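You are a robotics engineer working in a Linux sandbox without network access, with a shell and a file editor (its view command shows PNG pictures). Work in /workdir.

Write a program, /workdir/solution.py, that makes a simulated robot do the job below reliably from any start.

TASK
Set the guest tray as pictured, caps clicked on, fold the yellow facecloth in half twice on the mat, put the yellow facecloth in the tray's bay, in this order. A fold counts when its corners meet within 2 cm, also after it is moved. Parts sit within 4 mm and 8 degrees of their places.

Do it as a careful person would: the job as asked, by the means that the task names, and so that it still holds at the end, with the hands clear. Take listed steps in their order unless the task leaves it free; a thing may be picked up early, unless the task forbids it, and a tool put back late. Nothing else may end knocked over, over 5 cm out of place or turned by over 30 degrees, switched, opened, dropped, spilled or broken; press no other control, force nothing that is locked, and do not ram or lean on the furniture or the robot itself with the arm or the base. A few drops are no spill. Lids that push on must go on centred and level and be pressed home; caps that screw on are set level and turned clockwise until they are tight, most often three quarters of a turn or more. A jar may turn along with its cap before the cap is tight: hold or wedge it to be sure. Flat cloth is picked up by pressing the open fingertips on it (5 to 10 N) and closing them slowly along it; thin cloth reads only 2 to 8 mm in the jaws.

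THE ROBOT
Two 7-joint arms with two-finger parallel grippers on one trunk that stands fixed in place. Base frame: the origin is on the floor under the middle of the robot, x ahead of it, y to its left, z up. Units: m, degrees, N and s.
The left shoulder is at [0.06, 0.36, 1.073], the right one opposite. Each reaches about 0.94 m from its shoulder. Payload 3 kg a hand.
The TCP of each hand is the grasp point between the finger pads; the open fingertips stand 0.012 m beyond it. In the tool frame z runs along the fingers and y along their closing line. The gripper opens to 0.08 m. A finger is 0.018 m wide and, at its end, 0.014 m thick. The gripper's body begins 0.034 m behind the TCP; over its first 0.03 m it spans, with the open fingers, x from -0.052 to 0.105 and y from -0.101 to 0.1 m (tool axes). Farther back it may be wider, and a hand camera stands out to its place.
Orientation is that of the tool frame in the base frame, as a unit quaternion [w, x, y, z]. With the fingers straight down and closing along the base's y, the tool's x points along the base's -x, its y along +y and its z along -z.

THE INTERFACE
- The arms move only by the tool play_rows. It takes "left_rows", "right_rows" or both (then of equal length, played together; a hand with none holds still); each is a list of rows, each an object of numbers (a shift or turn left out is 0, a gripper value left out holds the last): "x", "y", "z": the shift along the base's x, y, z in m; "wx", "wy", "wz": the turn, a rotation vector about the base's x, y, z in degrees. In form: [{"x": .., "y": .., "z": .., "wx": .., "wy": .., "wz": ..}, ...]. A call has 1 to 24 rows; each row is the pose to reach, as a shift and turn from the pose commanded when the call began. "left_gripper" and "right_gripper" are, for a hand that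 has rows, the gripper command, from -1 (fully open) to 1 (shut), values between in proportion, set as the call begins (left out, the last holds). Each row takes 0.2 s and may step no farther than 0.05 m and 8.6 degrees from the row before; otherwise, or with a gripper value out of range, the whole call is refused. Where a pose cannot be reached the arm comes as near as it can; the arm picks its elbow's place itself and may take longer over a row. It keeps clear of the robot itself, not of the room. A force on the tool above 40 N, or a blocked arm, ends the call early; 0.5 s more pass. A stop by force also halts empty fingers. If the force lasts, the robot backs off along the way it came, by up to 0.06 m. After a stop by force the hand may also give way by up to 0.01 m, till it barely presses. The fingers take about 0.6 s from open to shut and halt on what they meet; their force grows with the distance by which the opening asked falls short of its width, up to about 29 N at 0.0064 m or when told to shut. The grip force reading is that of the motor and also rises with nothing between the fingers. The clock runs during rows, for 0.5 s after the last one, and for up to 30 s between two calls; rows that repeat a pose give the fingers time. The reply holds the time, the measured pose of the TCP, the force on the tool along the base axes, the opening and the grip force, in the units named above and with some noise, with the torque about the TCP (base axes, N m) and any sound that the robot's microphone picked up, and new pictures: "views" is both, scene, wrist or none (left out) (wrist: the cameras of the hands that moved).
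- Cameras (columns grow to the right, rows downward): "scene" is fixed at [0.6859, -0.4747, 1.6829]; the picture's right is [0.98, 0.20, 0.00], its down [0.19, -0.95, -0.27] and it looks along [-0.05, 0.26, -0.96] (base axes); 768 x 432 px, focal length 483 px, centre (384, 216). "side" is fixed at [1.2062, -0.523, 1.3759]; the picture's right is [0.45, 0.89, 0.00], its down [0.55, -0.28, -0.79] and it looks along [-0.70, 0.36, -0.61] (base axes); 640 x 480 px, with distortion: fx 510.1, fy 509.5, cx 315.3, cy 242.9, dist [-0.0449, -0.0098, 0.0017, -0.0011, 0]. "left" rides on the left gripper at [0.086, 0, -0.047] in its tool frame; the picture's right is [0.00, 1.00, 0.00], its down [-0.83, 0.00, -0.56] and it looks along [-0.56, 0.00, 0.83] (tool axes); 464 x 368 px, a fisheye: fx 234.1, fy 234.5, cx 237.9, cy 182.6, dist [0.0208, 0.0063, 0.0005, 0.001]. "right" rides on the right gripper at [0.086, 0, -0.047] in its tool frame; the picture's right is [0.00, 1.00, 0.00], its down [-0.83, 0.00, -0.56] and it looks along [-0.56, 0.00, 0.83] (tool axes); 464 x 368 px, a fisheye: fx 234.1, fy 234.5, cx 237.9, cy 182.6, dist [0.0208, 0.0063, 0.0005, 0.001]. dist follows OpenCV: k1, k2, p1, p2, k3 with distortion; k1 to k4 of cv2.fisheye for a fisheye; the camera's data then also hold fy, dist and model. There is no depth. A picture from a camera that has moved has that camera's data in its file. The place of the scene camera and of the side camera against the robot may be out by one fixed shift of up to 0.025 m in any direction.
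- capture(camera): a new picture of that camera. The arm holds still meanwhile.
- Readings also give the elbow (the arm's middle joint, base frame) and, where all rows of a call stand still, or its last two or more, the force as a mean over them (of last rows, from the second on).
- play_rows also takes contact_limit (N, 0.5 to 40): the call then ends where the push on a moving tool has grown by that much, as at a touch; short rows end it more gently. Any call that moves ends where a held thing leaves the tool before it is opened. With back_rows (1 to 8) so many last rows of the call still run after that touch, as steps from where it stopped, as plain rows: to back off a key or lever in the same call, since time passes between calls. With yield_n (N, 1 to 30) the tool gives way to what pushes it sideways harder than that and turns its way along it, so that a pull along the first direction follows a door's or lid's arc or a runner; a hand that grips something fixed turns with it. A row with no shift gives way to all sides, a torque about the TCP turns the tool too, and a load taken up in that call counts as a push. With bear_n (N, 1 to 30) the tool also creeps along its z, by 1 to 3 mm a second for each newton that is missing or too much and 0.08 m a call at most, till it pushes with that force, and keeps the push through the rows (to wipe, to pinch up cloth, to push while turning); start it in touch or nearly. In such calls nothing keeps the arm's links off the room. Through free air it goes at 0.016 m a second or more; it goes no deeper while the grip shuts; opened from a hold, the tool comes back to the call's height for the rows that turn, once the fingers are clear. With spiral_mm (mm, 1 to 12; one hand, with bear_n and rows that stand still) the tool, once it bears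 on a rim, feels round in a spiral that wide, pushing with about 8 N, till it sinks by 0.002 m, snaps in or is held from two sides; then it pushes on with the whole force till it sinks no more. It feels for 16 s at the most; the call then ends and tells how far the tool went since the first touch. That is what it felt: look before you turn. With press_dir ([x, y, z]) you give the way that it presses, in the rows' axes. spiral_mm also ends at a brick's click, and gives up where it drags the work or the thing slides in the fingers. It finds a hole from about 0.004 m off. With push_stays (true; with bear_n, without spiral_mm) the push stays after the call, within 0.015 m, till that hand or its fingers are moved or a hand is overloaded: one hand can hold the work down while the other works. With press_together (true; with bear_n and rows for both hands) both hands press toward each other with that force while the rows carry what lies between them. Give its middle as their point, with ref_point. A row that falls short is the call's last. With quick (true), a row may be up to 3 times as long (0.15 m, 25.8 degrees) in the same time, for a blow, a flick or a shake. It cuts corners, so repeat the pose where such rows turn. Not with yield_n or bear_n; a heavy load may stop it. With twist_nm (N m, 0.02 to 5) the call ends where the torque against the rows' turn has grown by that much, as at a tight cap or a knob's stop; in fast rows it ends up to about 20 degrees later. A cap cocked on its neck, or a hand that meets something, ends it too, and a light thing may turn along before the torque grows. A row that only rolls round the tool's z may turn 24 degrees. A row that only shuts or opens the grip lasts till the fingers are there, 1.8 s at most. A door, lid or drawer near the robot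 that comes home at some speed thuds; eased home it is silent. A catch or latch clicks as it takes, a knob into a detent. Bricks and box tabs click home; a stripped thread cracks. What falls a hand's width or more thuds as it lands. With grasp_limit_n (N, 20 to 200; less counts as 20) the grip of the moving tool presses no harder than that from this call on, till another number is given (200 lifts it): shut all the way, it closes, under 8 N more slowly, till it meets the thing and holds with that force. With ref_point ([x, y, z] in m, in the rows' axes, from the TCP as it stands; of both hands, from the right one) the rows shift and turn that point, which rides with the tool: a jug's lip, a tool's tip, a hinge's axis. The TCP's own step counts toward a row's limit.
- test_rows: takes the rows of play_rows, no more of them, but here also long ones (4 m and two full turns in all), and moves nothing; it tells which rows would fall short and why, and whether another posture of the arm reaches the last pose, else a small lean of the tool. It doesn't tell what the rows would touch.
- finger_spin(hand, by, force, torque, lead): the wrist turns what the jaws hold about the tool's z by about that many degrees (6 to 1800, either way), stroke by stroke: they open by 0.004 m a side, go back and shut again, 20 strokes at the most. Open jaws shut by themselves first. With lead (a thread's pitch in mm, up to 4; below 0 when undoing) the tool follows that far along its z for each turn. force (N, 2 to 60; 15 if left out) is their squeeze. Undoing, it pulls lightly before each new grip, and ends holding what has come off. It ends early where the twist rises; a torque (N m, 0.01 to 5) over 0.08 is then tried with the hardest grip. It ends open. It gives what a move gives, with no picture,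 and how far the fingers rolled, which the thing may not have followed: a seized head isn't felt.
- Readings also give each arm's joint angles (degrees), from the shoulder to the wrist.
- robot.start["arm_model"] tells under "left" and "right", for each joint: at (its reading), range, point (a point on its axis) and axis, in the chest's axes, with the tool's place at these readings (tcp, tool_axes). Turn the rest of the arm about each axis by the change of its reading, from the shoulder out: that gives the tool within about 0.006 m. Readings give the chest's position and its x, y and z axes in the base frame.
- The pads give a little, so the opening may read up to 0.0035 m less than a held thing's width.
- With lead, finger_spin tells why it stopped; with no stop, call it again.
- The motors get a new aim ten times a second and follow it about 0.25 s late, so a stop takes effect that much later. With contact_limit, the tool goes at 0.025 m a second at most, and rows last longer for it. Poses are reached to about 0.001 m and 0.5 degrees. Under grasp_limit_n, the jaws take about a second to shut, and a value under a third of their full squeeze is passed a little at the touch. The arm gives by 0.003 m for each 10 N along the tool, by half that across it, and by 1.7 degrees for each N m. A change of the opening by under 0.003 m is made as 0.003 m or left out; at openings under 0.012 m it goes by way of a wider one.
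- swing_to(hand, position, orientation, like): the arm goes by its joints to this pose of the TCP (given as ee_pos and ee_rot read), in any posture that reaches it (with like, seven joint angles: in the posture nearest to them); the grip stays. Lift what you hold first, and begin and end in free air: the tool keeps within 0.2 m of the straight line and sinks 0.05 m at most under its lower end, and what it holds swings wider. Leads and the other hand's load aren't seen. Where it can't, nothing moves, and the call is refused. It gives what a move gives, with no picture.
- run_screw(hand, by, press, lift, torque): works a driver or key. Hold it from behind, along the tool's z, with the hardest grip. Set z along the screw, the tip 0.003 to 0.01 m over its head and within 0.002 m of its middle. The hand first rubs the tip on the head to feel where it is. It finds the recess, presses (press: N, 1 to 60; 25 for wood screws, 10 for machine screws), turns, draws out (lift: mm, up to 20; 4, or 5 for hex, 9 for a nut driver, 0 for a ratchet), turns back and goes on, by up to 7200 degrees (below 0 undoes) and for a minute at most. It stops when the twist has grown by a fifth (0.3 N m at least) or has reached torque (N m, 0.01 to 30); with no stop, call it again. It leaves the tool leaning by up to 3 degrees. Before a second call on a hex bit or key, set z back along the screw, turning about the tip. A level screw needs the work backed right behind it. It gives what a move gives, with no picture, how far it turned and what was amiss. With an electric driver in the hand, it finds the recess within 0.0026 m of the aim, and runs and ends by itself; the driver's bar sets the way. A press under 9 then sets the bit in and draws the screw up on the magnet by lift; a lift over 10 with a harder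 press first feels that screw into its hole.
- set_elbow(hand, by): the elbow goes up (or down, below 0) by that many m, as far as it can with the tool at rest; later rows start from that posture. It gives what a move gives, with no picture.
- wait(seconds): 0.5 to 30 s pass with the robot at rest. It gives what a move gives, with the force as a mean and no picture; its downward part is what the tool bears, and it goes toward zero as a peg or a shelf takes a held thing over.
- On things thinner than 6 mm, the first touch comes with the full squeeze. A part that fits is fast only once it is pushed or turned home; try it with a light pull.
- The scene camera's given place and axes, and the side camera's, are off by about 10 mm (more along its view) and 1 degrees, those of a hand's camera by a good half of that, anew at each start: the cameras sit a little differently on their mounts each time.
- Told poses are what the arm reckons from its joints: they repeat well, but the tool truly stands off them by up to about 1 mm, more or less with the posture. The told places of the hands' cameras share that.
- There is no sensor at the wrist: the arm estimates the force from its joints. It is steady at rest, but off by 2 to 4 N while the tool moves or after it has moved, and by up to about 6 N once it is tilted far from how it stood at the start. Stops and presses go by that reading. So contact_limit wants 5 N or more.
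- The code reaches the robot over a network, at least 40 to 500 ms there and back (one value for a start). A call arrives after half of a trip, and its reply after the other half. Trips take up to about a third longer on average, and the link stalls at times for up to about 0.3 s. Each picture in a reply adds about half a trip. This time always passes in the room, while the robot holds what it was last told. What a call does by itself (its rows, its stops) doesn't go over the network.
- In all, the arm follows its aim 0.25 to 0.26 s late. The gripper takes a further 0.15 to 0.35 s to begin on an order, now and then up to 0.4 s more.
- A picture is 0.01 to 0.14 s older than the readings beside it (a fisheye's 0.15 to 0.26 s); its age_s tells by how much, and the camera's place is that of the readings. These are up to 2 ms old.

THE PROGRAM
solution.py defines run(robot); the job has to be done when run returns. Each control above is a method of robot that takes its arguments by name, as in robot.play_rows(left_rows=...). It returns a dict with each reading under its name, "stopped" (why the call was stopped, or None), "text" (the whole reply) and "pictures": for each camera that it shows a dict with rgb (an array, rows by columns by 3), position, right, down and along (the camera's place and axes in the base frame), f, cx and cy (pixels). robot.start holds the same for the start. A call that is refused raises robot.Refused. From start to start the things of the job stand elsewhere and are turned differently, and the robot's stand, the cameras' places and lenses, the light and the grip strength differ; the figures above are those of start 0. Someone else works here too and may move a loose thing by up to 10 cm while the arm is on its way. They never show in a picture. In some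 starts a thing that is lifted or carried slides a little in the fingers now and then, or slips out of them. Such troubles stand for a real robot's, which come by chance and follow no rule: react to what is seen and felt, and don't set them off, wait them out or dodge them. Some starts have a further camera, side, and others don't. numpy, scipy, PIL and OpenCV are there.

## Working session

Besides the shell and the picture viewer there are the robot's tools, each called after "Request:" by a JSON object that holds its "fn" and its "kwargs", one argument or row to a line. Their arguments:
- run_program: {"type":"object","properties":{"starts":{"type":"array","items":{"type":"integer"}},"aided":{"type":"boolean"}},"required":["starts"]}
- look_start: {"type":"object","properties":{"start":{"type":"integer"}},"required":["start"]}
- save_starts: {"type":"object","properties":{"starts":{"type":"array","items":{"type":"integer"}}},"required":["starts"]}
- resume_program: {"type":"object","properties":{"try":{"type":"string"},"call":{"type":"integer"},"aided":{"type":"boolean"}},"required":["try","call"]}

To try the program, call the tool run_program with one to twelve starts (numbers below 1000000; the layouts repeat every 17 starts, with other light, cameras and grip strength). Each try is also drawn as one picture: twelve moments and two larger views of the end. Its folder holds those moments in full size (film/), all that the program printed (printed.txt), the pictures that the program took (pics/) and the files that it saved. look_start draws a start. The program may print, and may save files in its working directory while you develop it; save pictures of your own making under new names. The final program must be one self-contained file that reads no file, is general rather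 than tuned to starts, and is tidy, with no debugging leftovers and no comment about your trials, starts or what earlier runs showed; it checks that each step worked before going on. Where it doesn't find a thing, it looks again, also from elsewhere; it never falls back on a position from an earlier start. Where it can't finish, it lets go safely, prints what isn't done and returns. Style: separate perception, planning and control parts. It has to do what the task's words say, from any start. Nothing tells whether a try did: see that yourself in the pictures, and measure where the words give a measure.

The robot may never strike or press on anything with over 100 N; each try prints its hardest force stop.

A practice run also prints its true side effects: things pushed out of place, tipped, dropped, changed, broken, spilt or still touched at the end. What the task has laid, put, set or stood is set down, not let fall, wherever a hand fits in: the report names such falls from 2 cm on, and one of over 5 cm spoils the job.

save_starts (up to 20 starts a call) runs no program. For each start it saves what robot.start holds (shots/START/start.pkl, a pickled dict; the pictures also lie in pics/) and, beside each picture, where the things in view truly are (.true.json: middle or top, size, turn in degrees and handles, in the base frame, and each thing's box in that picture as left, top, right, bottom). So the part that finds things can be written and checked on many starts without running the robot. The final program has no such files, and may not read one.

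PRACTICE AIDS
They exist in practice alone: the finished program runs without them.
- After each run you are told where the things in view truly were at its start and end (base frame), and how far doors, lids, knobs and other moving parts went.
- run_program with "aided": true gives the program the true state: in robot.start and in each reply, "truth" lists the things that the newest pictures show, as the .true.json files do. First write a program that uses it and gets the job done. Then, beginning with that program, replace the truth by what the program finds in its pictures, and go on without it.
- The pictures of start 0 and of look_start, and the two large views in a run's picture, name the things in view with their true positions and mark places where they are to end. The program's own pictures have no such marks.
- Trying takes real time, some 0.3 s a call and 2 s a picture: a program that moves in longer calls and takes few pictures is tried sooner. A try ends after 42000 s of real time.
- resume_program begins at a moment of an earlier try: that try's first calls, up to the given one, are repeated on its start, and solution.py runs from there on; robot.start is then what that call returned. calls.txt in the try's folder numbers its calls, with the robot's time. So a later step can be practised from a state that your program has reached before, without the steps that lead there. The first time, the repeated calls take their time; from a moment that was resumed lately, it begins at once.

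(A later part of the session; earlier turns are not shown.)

```bash
cd /workdir && ls && wc -l src/*.py && cat build.py dev.py ed.py
```

```text
__pycache__
build.py
cam.py
clo.py
dev.py
ed.py
exp
lib.py
looks.py
mont.py
off.py
pics
py
runs
shots
solution.py
src
start0
tr.py
v
xlib.py
  135 src/a_base.py
  105 src/a_kit.py
  181 src/b_view.py
  291 src/c_find.py
   75 src/d_cloth.py
  300 src/e_plan.py
  107 src/e_plan2.py
  140 src/f_rig.py
  125 src/g_worker.py
  186 src/h_tray.py
  109 src/i_cloth.py
 1754 total
import sys,glob
# build.py [exp file]  -> solution.py ; lib.py (no experiment) is always written too
src=''.join(open(f).read() for f in sorted(glob.glob('/workdir/src/*.py')))
open('/workdir/lib.py','w').write(src)
if len(sys.argv)>1: src+="\n\nimport sys; sys.path.insert(0,'/workdir')\nfrom dev import *\n"+open(sys.argv[1]).read()
open('/workdir/solution.py','w').write(src)
"development hooks: logging wrapper round the robot"
import pickle,numpy as np,time,os
def log(*a):
    with open('log.txt','a') as f: print(*a,file=f)
class Rec:
    def __init__(s,robot):
        s._r=robot; s.start=robot.start; s.Refused=robot.Refused; s.n=0; s.truth={}; s.caps=[]; s.tag=''; s.last=robot.start; s._note(robot.start)
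    def _note(s,r):
        t=r.get('truth')
        if t:
            caps=[x for x in t if x['name']=='bottle cap']
            if caps: s.caps=caps
            for x in t: s.truth[x['name']]=x
    def __getattr__(s,name):
        f=getattr(s._r,name)
        def call(**k):
            r=f(**k); s.n+=1; s._note(r)
            opt={a:b for a,b in k.items() if not a.endswith('_rows')}
            if name=='test_rows': log(' #%d test'%s.n,r['text'][:150].replace('\n',' '))
            elif name=='capture':
                log(' #%d capture'%s.n,k['camera'],s.tag)
                os.makedirs('d',exist_ok=True)
                pickle.dump(dict(picture=r['pictures'][k['camera']],camera=k['camera'],truth=r.get('truth'),tag=s.tag,bench=G.get('rig') and (G['rig'].bench.origin,G['rig'].bench.axes),mounts=G.get('rig') and {a:(m.origin,m.axes) for a,m in G['rig'].mounts.items()},greys=G.get('rig') and dict(G['rig'].greys),reading={a:b for a,b in s.last.items() if a not in('pictures','text','truth')}),open('d/%03d.pkl'%s.n,'wb'))
            else:
                s.last=r
                sides=[h for h in('left','right') if h+'_rows' in k or k.get('hand')==h] or ['right']
                extra=[l for l in r['text'].split('\n') if not l.startswith(('left_','right_','clock','chest','right joints','left joints'))]
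                log(' #%d %s t=%.1f'%(s.n,name if name!='play_rows' else 'n=%d'%len(k[sides[0]+'_rows']),r['clock']),{a:(round(b,3) if isinstance(b,float) else b) for a,b in opt.items()} or '',*['%s %s F%s w%.1f g%.0f'%(h[0],r[h+'_ee_pos'],r[h+'_force'],1000*r[h+'_gripper_width'],r[h+'_finger_force']) for h in sides],'STOP '+str(r['stopped']) if r['stopped'] else '',' | '.join(extra)[:300])
            return r
        return call

G={}
def HOOK(R,rig): G['R']=R; G['rig']=rig
def fmt(a):
    if isinstance(a,np.ndarray): return np.array2string(a,precision=4,suppress_small=True,max_line_width=300)
    if isinstance(a,(float,np.floating)): return '%.4f'%a
    return str(a)
def NOTE(*a):
    log('>',*map(fmt,a))
    if 'R' in G: G['R'].tag=' '.join(map(fmt,a[:2]))
TN={'teal bottle':'shampoo bottle','pink bottle':'lotion bottle','cream bottle':'shower gel bottle','orange bottle':'bath oil bottle','soap':'guest soap'}
def CHECK(what,part,frame):
    R=G['R']; b=G['rig'].bench
    if not R.truth: log('>',what,part.name if part else '',fmt(frame.origin)); return
    if part is None:
        t=R.truth["tray's bay"]; e=frame([0,0,.008])-b.local(t['top'])
    else:
        c=frame([0,0,part.shape.height/2])
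        t=min(R.caps,key=lambda x:np.linalg.norm(b.local(x['centre'])-c)) if part.name.endswith('cap') else R.truth[TN.get(part.name,part.name)]
        e=c-b.local(t['centre'])
    log('> CHECK',what,part.name if part else '','err mm',np.round(e*1000,1),'yaw %.1f'%((frame.yaw+b.yaw-t['yaw']+90)%180-90),'tilt est %.1f true'%np.degrees(np.arccos(min(1,frame.axes[2,2]))),t.get('tilt'))

def MISS(side,d,r): log('    miss',side[0],np.round(d*1000,1),np.round(r,1))
def CLOTH(what,sight=None):
    R=G['R']; b=G['rig'].bench; t=R.truth.get('yellow facecloth')
    s='> CLOTH '+what+(' area %.2f'%(sight.area/.0625) if sight else '')
    if t: s+=' true %s open %s'%(np.round(b.local(t['own_corners'])*1000).astype(int).tolist(),t['lies_open'])
    log(s)
def sub(f,*pairs):
    f='/workdir/src/'+f if '/' not in f else f
    s=open(f).read()
    for a,b in zip(pairs[::2],pairs[1::2]):
        assert a in s,(f,a); s=s.replace(a,b)
    open(f,'w').write(s)
def between(f,a,b,new):
    f='/workdir/src/'+f if '/' not in f else f
    s=open(f).read(); i=s.index(a); j=s.index(b,i+1) if b else len(s)
    open(f,'w').write(s[:i]+new+s[j:])
```

```bash
cd /workdir && cat src/a_base.py src/a_kit.py src/b_view.py
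```

```text
"""Set the guest tray, fold the facecloth twice on the mat and lay it in the tray's bay.

Everything is reckoned in the bench frame: its origin is on the table top under the middle
of the mat, x runs toward the tray, y toward the instruction board and z up. A hand's pose
is the vector (x, y, z, yaw, pitch, roll) in metres and degrees. At yaw 0 the jaws close
along y and the hand camera looks toward +x; pitch leans the fingers toward the yaw.
"""
from dataclasses import dataclass
from functools import cached_property

import cv2
import numpy as np
from scipy import ndimage
from scipy.spatial.transform import Rotation


# ======================================================================================
# Geometry
# ======================================================================================

FINGERS_DOWN = np.diag([-1.0, 1.0, -1.0])


class Trouble(Exception):
    """A step could not be done."""


def wrap(angle, near=0.0, period=360.0):
    """The equivalent of an angle that lies nearest to another."""
    return (angle - near + period / 2) % period - period / 2 + near


def heading(vector):
    return float(np.degrees(np.arctan2(vector[1], vector[0])))


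def direction(degrees):
    return np.array([np.cos(np.radians(degrees)), np.sin(np.radians(degrees))])


def length(vector):
    return float(np.linalg.norm(vector))


def pose(xy, z, yaw, pitch=0.0, roll=0.0):
    return np.array([xy[0], xy[1], z, yaw, pitch, roll], float)


def raised(hand_pose, by):
    return hand_pose + [0, 0, by, 0, 0, 0]


def at_height(hand_pose, z):
    return raised(hand_pose, z - hand_pose[2])


def steps_between(start, goal, step=0.04, turn=7.5):
    """How many rows a straight move takes."""
    change = goal - start
    return max(1, int(np.ceil(max(length(change[:3]) / step, np.abs(change[3:]).sum() / turn))))


def line(start, goal, count):
    return [start + (goal - start) * (k + 1) / count for k in range(count)]


@dataclass
class Frame:
    """A rigid transform; calling it maps points from the frame into its parent."""
    origin: np.ndarray
    axes: np.ndarray

    @staticmethod
    def level(x, y, z, yaw):
        return Frame(np.array([x, y, z], float), Rotation.from_euler("z", yaw, degrees=True).as_matrix())

    @staticmethod
    def of_hand(hand_pose):
        yaw, pitch, roll = hand_pose[3:]
        turn = Rotation.from_euler("ZYX", [yaw, -pitch, roll], degrees=True).as_matrix()
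        return Frame(np.array(hand_pose[:3], float), turn @ FINGERS_DOWN)

    @staticmethod
    def of_step(step):
        """From a shift and a rotation vector in radians."""
        return Frame(np.array(step[:3], float), Rotation.from_rotvec(step[3:6]).as_matrix())

    def __call__(self, points):
        return np.asarray(points, float) @ self.axes.T + self.origin

    def __matmul__(self, other):
        return Frame(self(other.origin), self.axes @ other.axes)

    def inverse(self):
        return Frame(-self.origin @ self.axes, self.axes.T)

    def local(self, points):
        return (np.asarray(points, float) - self.origin) @ self.axes

    @property
    def xy(self):
        return self.origin[:2]

    @property
    def yaw(self):
        return heading(self.axes[:, 0])

    def hand_pose(self, near_yaw):
        yaw, pitch, roll = Rotation.from_matrix(self.axes @ FINGERS_DOWN).as_euler("ZYX", degrees=True)
        return np.array([*self.origin, wrap(yaw, near_yaw), -pitch, roll])


def rectangle(half_x, half_y, z, centre=(0.0, 0.0)):
    return np.array([[centre[0] + a * half_x, centre[1] + b * half_y, z]
                     for a, b in ((1, 1), (-1, 1), (-1, -1), (1, -1))])


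def circle(radius, z, centre=(0.0, 0.0), count=36):
    angles = np.linspace(0, 2 * np.pi, count, endpoint=False)
    return np.column_stack([centre[0] + radius * np.cos(angles), centre[1] + radius * np.sin(angles), np.full(count, z)])


def rounded(half_x, half_y, radius, z):
    """A rectangle with round corners."""
    quarter = np.linspace(0, 90, 5)
    return np.array([corner + [*radius * direction(90 * k + angle), 0]
                     for k, corner in enumerate(rectangle(half_x - radius, half_y - radius, z)) for angle in quarter])


def resample(loop, spacing, measure=None):
    """Evenly spaced points along a closed line; the spacing is taken on its image, if one is given."""
    measure = loop if measure is None else measure
    run = np.r_[0, np.cumsum(np.linalg.norm(np.roll(measure, -1, 0) - measure, axis=1))]
    marks = np.linspace(0, run[-1], int(np.clip(run[-1] / spacing, 12, 400)), endpoint=False)
    return np.column_stack([np.interp(marks, run, column) for column in np.vstack([loop, loop[:1]]).T])


# ======================================================================================
# The things of the job: their sizes, colours and places in the picture
# ======================================================================================

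TABLE_HEIGHT = 0.74
TABLE_END, TABLE_FRONT = -0.182, -0.208
MAT_HALF, MAT_TOP = np.array([0.148, 0.158]), 0.003

# The instruction board leans back behind the tray.
BOARD_SPAN, BOARD_FOOT, BOARD_LEAN, BOARD_LENGTH = (-0.005, 0.45), 0.184, 29.0, 0.32

# Colours are (ln R/G, ln G/B), taken against the grey of the table.
COLOURS = {"mat": (-0.19, 0.11), "wood": (0.155, 0.32), "yellow": (0.27, 0.95), "teal": (-0.85, -0.01),
           "pink": (0.46, -0.17), "cream": (0.04, 0.135), "orange": (0.55, 0.7), "blue": (-0.27, -0.38),
           "green": (-0.2, 0.27), "brown": (0.22, 0.17)}

# The tray's frame lies under the middle of its bay.
TRAY_BESIDE_MAT = np.array([0.27, 0.08])
TRAY_ENDS, TRAY_HALF_WIDTH, TRAY_FLOOR, TRAY_WALL = (-0.085, 0.255), 0.084, 0.008, 0.021
TRAY_FEET = (-0.06, 0.235)
SOCKETS = [(0.1093 + 0.04065 * k, 0.05) for k in range(4)]
DISH_FRAME, POT_RING = (0.1338, -0.0396), (0.2163, -0.0396)
TRAY_RIMS = ([resample(rectangle(0.085, TRAY_HALF_WIDTH, TRAY_WALL, (x, 0)), 0.005) for x in (0.0, 0.17)]
             + [resample(rectangle(0.0375, 0.0275, 0.0135, DISH_FRAME), 0.004), circle(0.025, 0.0185, POT_RING)]
             + [circle(0.018, 0.026, centre) for centre in SOCKETS])


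@dataclass(frozen=True, eq=False)
class Shape:
    """A kind of part. Its frame lies under its middle, with x along its longer side.

    A label hides the colour between two heights; sure is the share of outline that identifies it.
    """
    half: tuple
    height: float
    solids: tuple
    is_round: bool = False
    hollow: bool = False
    label: tuple = None
    sure: float = 0.7

    @property
    def radius(self):
        return self.half[0] if self.is_round else float(np.hypot(*self.half))

    @cached_property
    def skin(self):
        """Points all over its outside."""
        points = []
        for rings in self.solids:
            for low, high in zip(rings, rings[1:]):
                for share in np.linspace(0, 1, 2 + int((high[0, 2] - low[0, 2]) / 0.006)):
                    points.append(resample(low + share * (high - low), 0.004))
        return np.vstack(points + [resample(self.solids[-1][-1] * [0.5, 0.5, 1], 0.006)])


def turned_shape(*solids, **traits):
    rings = tuple(tuple(circle(radius, z) for radius, z in profile) for profile in solids)
    radius = max(radius for profile in solids for radius, _ in profile)
    return Shape((radius, radius), solids[-1][-1][1], rings, is_round=True, **traits)


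def block_shape(half, height, corner, bevel=0.0, **traits):
    levels = ((bevel, 0.0), (0.0, bevel), (0.0, height - bevel), (bevel, height))
    rings = tuple(rounded(half[0] - inset, half[1] - inset, corner - inset, z) for inset, z in levels)
    return Shape(half, height, (rings,), **traits)


BOTTLE = turned_shape([(0.013, 0.0), (0.015, 0.004), (0.015, 0.061), (0.009, 0.068)],
                      [(0.0075, 0.068), (0.0075, 0.08)], label=(0.02, 0.054), sure=0.45)
CAP = turned_shape([(0.012, 0.0), (0.012, 0.017)])
POT = turned_shape([(0.022, 0.0), (0.022, 0.046)], hollow=True, sure=0.45)
LID = turned_shape([(0.018, 0.0), (0.018, 0.008)], [(0.023, 0.008), (0.023, 0.018)])
DISH = block_shape((0.035, 0.025), 0.019, 0.004, hollow=True, sure=0.85)
REST = block_shape((0.031, 0.021), 0.012, 0.001)
SOAP = block_shape((0.025, 0.016), 0.018, 0.005, bevel=0.003)
DISH_RIM = resample(rounded(0.0335, 0.0235, 0.003, DISH.height), 0.003)


@dataclass(frozen=True, eq=False)
class Part:
    """A part, and its place in the tray's frame: where it stands and on which other part."""
    name: str
    shape: Shape
    colour: str
    place: tuple
    base: "Part" = None


def kit():
    """The parts in the order of the instruction sheet."""
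    colours = ("teal", "pink", "cream", "orange")
    bottles = [Part(f"{c} bottle", BOTTLE, c, (*xy, TRAY_FLOOR)) for c, xy in zip(colours, SOCKETS)]
    caps = [Part(f"{b.colour} cap", CAP, b.colour, (*b.place[:2], TRAY_FLOOR + 0.068), b) for b in bottles]
    dish = Part("soap dish", DISH, None, (*DISH_FRAME, TRAY_FLOOR))
    rest = Part("soap rest", REST, "brown", (*DISH_FRAME, TRAY_FLOOR + 0.004), dish)
    soap = Part("soap", SOAP, "green", (*DISH_FRAME, TRAY_FLOOR + 0.016), rest)
    pot = Part("cotton pot", POT, "blue", (*POT_RING, TRAY_FLOOR))
    lid = Part("pot lid", LID, "wood", (*POT_RING, TRAY_FLOOR + 0.039), pot)
    return [*bottles, *caps, dish, rest, soap, pot, lid]


KIT = kit()


# ======================================================================================
# Perception: pictures
# ======================================================================================

class View:
    """A picture with its lens, its camera's frame and the camera's idea of grey."""

    def __init__(self, picture, bench, mount=None, grey=None):
        self.rgb = picture["rgb"]
        self.focal = np.array([picture["f"], picture.get("fy", picture["f"])])
        self.centre = np.array([picture["cx"], picture["cy"]]) - 0.5
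        self.fisheye = picture.get("model") == "fisheye"
        self.dist = picture.get("dist")
        axes = Rotation.from_matrix(np.column_stack([picture[k] for k in ("right", "down", "along")]))
        self.told = Frame(np.array(picture["position"], float), axes.as_matrix())
        self.place(bench, mount)
        logs = np.log(cv2.GaussianBlur(self.rgb.astype(np.float32), (0, 0), 0.8) + 4)
        self.light = logs.mean(2)
        self.chroma = logs[..., :2] - logs[..., 1:]
        self.grey = self._commonest_bright_colour() if grey is None else grey
        self._likeness = {}

    def _commonest_bright_colour(self):
        colours = self.chroma[self.light > np.percentile(self.light, 60)][::7]
        grey = np.median(colours, axis=0)
        for radius in (0.2, 0.1, 0.05):
            near = np.linalg.norm(colours - grey, axis=1) < radius
            grey = np.median(colours[near], axis=0) if near.any() else grey
        return grey

    def place(self, bench, mount=None):
        """Put the camera into the bench frame, corrected by the error of its mount."""
        self.frame = bench.inverse() @ self.told
        if mount is not None:
            self.frame = self.frame @ mount

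    def project(self, points):
        local = self.frame.local(points)
        xy, depth = local[..., :2], local[..., 2:]
        if self.fisheye:
            radius = np.maximum(np.linalg.norm(xy, axis=-1, keepdims=True), 1e-9)
            angle = np.arctan2(radius, depth)
            xy = xy / radius * angle * np.polyval([*self.dist[::-1], 1.0], angle ** 2)
        else:
            xy = xy / np.maximum(depth, 1e-6)
            if self.dist is not None:
                square = np.minimum(np.sum(xy ** 2, axis=-1, keepdims=True), 2.0)
                xy = xy * np.polyval([self.dist[4], self.dist[1], self.dist[0], 1.0], square)
        return xy * self.focal + self.centre

    def shows(self, points, margin=3):
        pixels = self.project(points)
        inside = np.all((pixels > margin) & (pixels < np.array(self.rgb.shape[1::-1]) - 1 - margin), axis=-1)
        return inside & (np.linalg.norm(pixels - self.centre, axis=-1) < self.focal[0] * 1.05)

    def sample(self, image, pixels, outside=np.nan):
        """Values of a one-channel image at fractional pixels."""
        return ndimage.map_coordinates(image, [pixels[..., 1], pixels[..., 0]], order=1, cval=outside)

    def likeness(self, colour):
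        """How much each pixel is of that colour, from 0 to 1; shade makes no difference."""
        if colour not in self._likeness:
            wanted = np.array(COLOURS[colour], np.float32)
            size = length(wanted)
            along = (self.chroma - self.grey) @ wanted / size ** 2
            aside = (self.chroma - self.grey) @ (wanted[::-1] * [1, -1]) / size
            too_strong = np.clip(along - (1.35 if size < 0.6 else 2.0), 0, None) / 0.5
            hue = np.exp(-(aside / (0.035 + 0.2 * size)) ** 4 - too_strong ** 2)
            likeness = np.clip(along / 0.85, 0, 1) * hue * (self.light > 3.0)
            if colour == "cream":
                glare = np.clip((cv2.GaussianBlur(self.rgb.max(2), (0, 0), 0.8) - 244.0) / 8, 0, 1)
                likeness = np.maximum(likeness, glare * (self.light > 5.3))
            self._likeness[colour] = likeness.astype(np.float32)
        return self._likeness[colour]

    @cached_property
    def ridges(self):
        """Thin bright lines, such as the tops of walls."""
        return 10 * (cv2.GaussianBlur(self.light, (0, 0), 0.6) - cv2.GaussianBlur(self.light, (0, 0), 3.0))

    @cached_property
    def white_ridges(self):
        return self.ridges * np.exp(-(np.linalg.norm(self.chroma - self.grey, axis=2) / 0.17) ** 4)


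class Chart:
    """A grid of cells over a level area: rows run along y, columns along x."""

    def __init__(self, low, high, cell):
        self.low, self.cell = np.array(low, float), cell
        self.xy = np.stack(np.meshgrid(*(np.arange(a, b, cell) for a, b in zip(low, high))), axis=-1)

    def points(self, z):
        return np.dstack([self.xy, np.full(self.xy.shape[:2], z)])

    def of(self, view, image, z):
        """The image as seen from straight above, for things at that height."""
        pixels = view.project(self.points(z)).astype(np.float32)
        return cv2.remap(image.astype(np.float32), pixels[..., 0], pixels[..., 1], cv2.INTER_LINEAR)

    def stencil(self, weights, span, yaw):
        """A filter whose weights(x, y) are given in a turned frame."""
        marks = np.arange(-int(span / self.cell), int(span / self.cell) + 1) * self.cell
        x, y = np.meshgrid(marks, marks)
        c, s = direction(yaw)
        return weights(c * x + s * y, c * y - s * x).astype(np.float32)

    def matches(self, layers, span, yaws, count, apart):
        """The best (score, xy, yaw) of laying stencils on maps; layers lists (map, weights)."""
        scores = np.array([sum(cv2.filter2D(chart, -1, self.stencil(weights, span, yaw), borderType=cv2.BORDER_CONSTANT)
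                               for chart, weights in layers) for yaw in yaws])
        best, found = scores.max(0), []
        for _ in range(count):
            cell = np.unravel_index(np.argmax(best), best.shape)
            found.append((float(best[cell]), self.xy[cell], yaws[np.argmax(scores[:, cell[0], cell[1]])]))
            best[np.linalg.norm(self.xy - self.xy[cell], axis=-1) < apart] = -np.inf
        return found


def box_distance(x, y, half):
    """How far points lie outside a rectangle; negative within."""
    return np.maximum(np.abs(x) - half[0], np.abs(y) - half[1])


def contrast(inside, outside):
    """Weights that take the mean over one region less the mean over another."""
    return inside / max(inside.sum(), 1) - outside / max(outside.sum(), 1)


def trace_edge(view, image, loop, reach, ridge=False):
    """Look across a closed line for the step down from its inside to its outside, or for a ridge.

    Returns the line's points, its outward normals in the picture, the pixels of the steps and
    whether there is a clear one.
    """
    pixels = view.project(loop)
    tangent = np.roll(pixels, -1, 0) - np.roll(pixels, 1, 0)
    normals = tangent[:, ::-1] * [1, -1] / np.maximum(np.linalg.norm(tangent, axis=1, keepdims=True), 1e-9)
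    normals *= np.sign(np.sum((pixels - pixels.mean(0)) * normals))
    offsets = np.arange(-reach - 1.5, reach + 1.51, 0.5)
    profiles = view.sample(image, pixels[:, None] + normals[:, None] * offsets[:, None])
    slopes = np.nan_to_num(profiles[:, 2:-2] if ridge else profiles[:, :-4] - profiles[:, 4:])
    best = np.argmax(slopes[:, 1:-1], axis=1) + 1
    before, peak, after = (slopes[np.arange(len(loop)), best + k] for k in (-1, 0, 1))
    shift = offsets[best + 2] + 0.25 * (before - after) / np.minimum(before - 2 * peak + after, -1e-9)
    clear = (peak >= before) & (peak >= after) & (peak > 0.22)
    return loop, normals, pixels + normals * np.where(clear, shift, 0)[:, None], clear


def fit_edges(trace, project, spread, reaches, slack=0.0):
    """Fit parameters so that a model's lines fall on the edges in the pictures.

    trace(parameters, reach) gives what trace_edge does for each picture, and
    project(parameters, k, points) the pixels of those points in picture k. The parameters start
    from zero and are held there loosely by spread. Blur may swell or shrink an outline by up to
    slack pixels. Returns the parameters and the share of the lines that fits.
    """
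    spread = np.array(spread, float)
    free = np.flatnonzero(spread)
    values, swell = np.zeros(len(spread)), 0.0
    for reach in reaches:
        traced = trace(values, reach)
        clear = np.concatenate([entry[3] for entry in traced])

        def misses(trial):
            return np.concatenate([np.sum((project(trial, k, points) - edges) * normals, axis=1)
                                   for k, (points, normals, edges, _) in enumerate(traced)])

        miss = misses(values)
        slopes = np.column_stack([(misses(values + 1e-3 * step) - miss) / 1e-3 for step in np.diag(spread)[free]])
        change = np.zeros(len(free))
        for _ in range(8):
            left = miss + slopes @ change
            trust = clear / (1 + ((left + swell) / (0.35 * reach)) ** 2)
            swell = np.clip(-trust @ left / (trust.sum() + 5), -slack, slack)
            system = slopes.T @ (slopes * trust[:, None]) + np.eye(len(free))
            change = -np.linalg.solve(system, slopes.T @ (trust * (miss + swell)) + values[free] / spread[free])
        values[free] += change * spread[free]
    return values, float(np.sum(clear & (np.abs(misses(values) + swell) < 1.2)) / max(len(clear), 1))
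```

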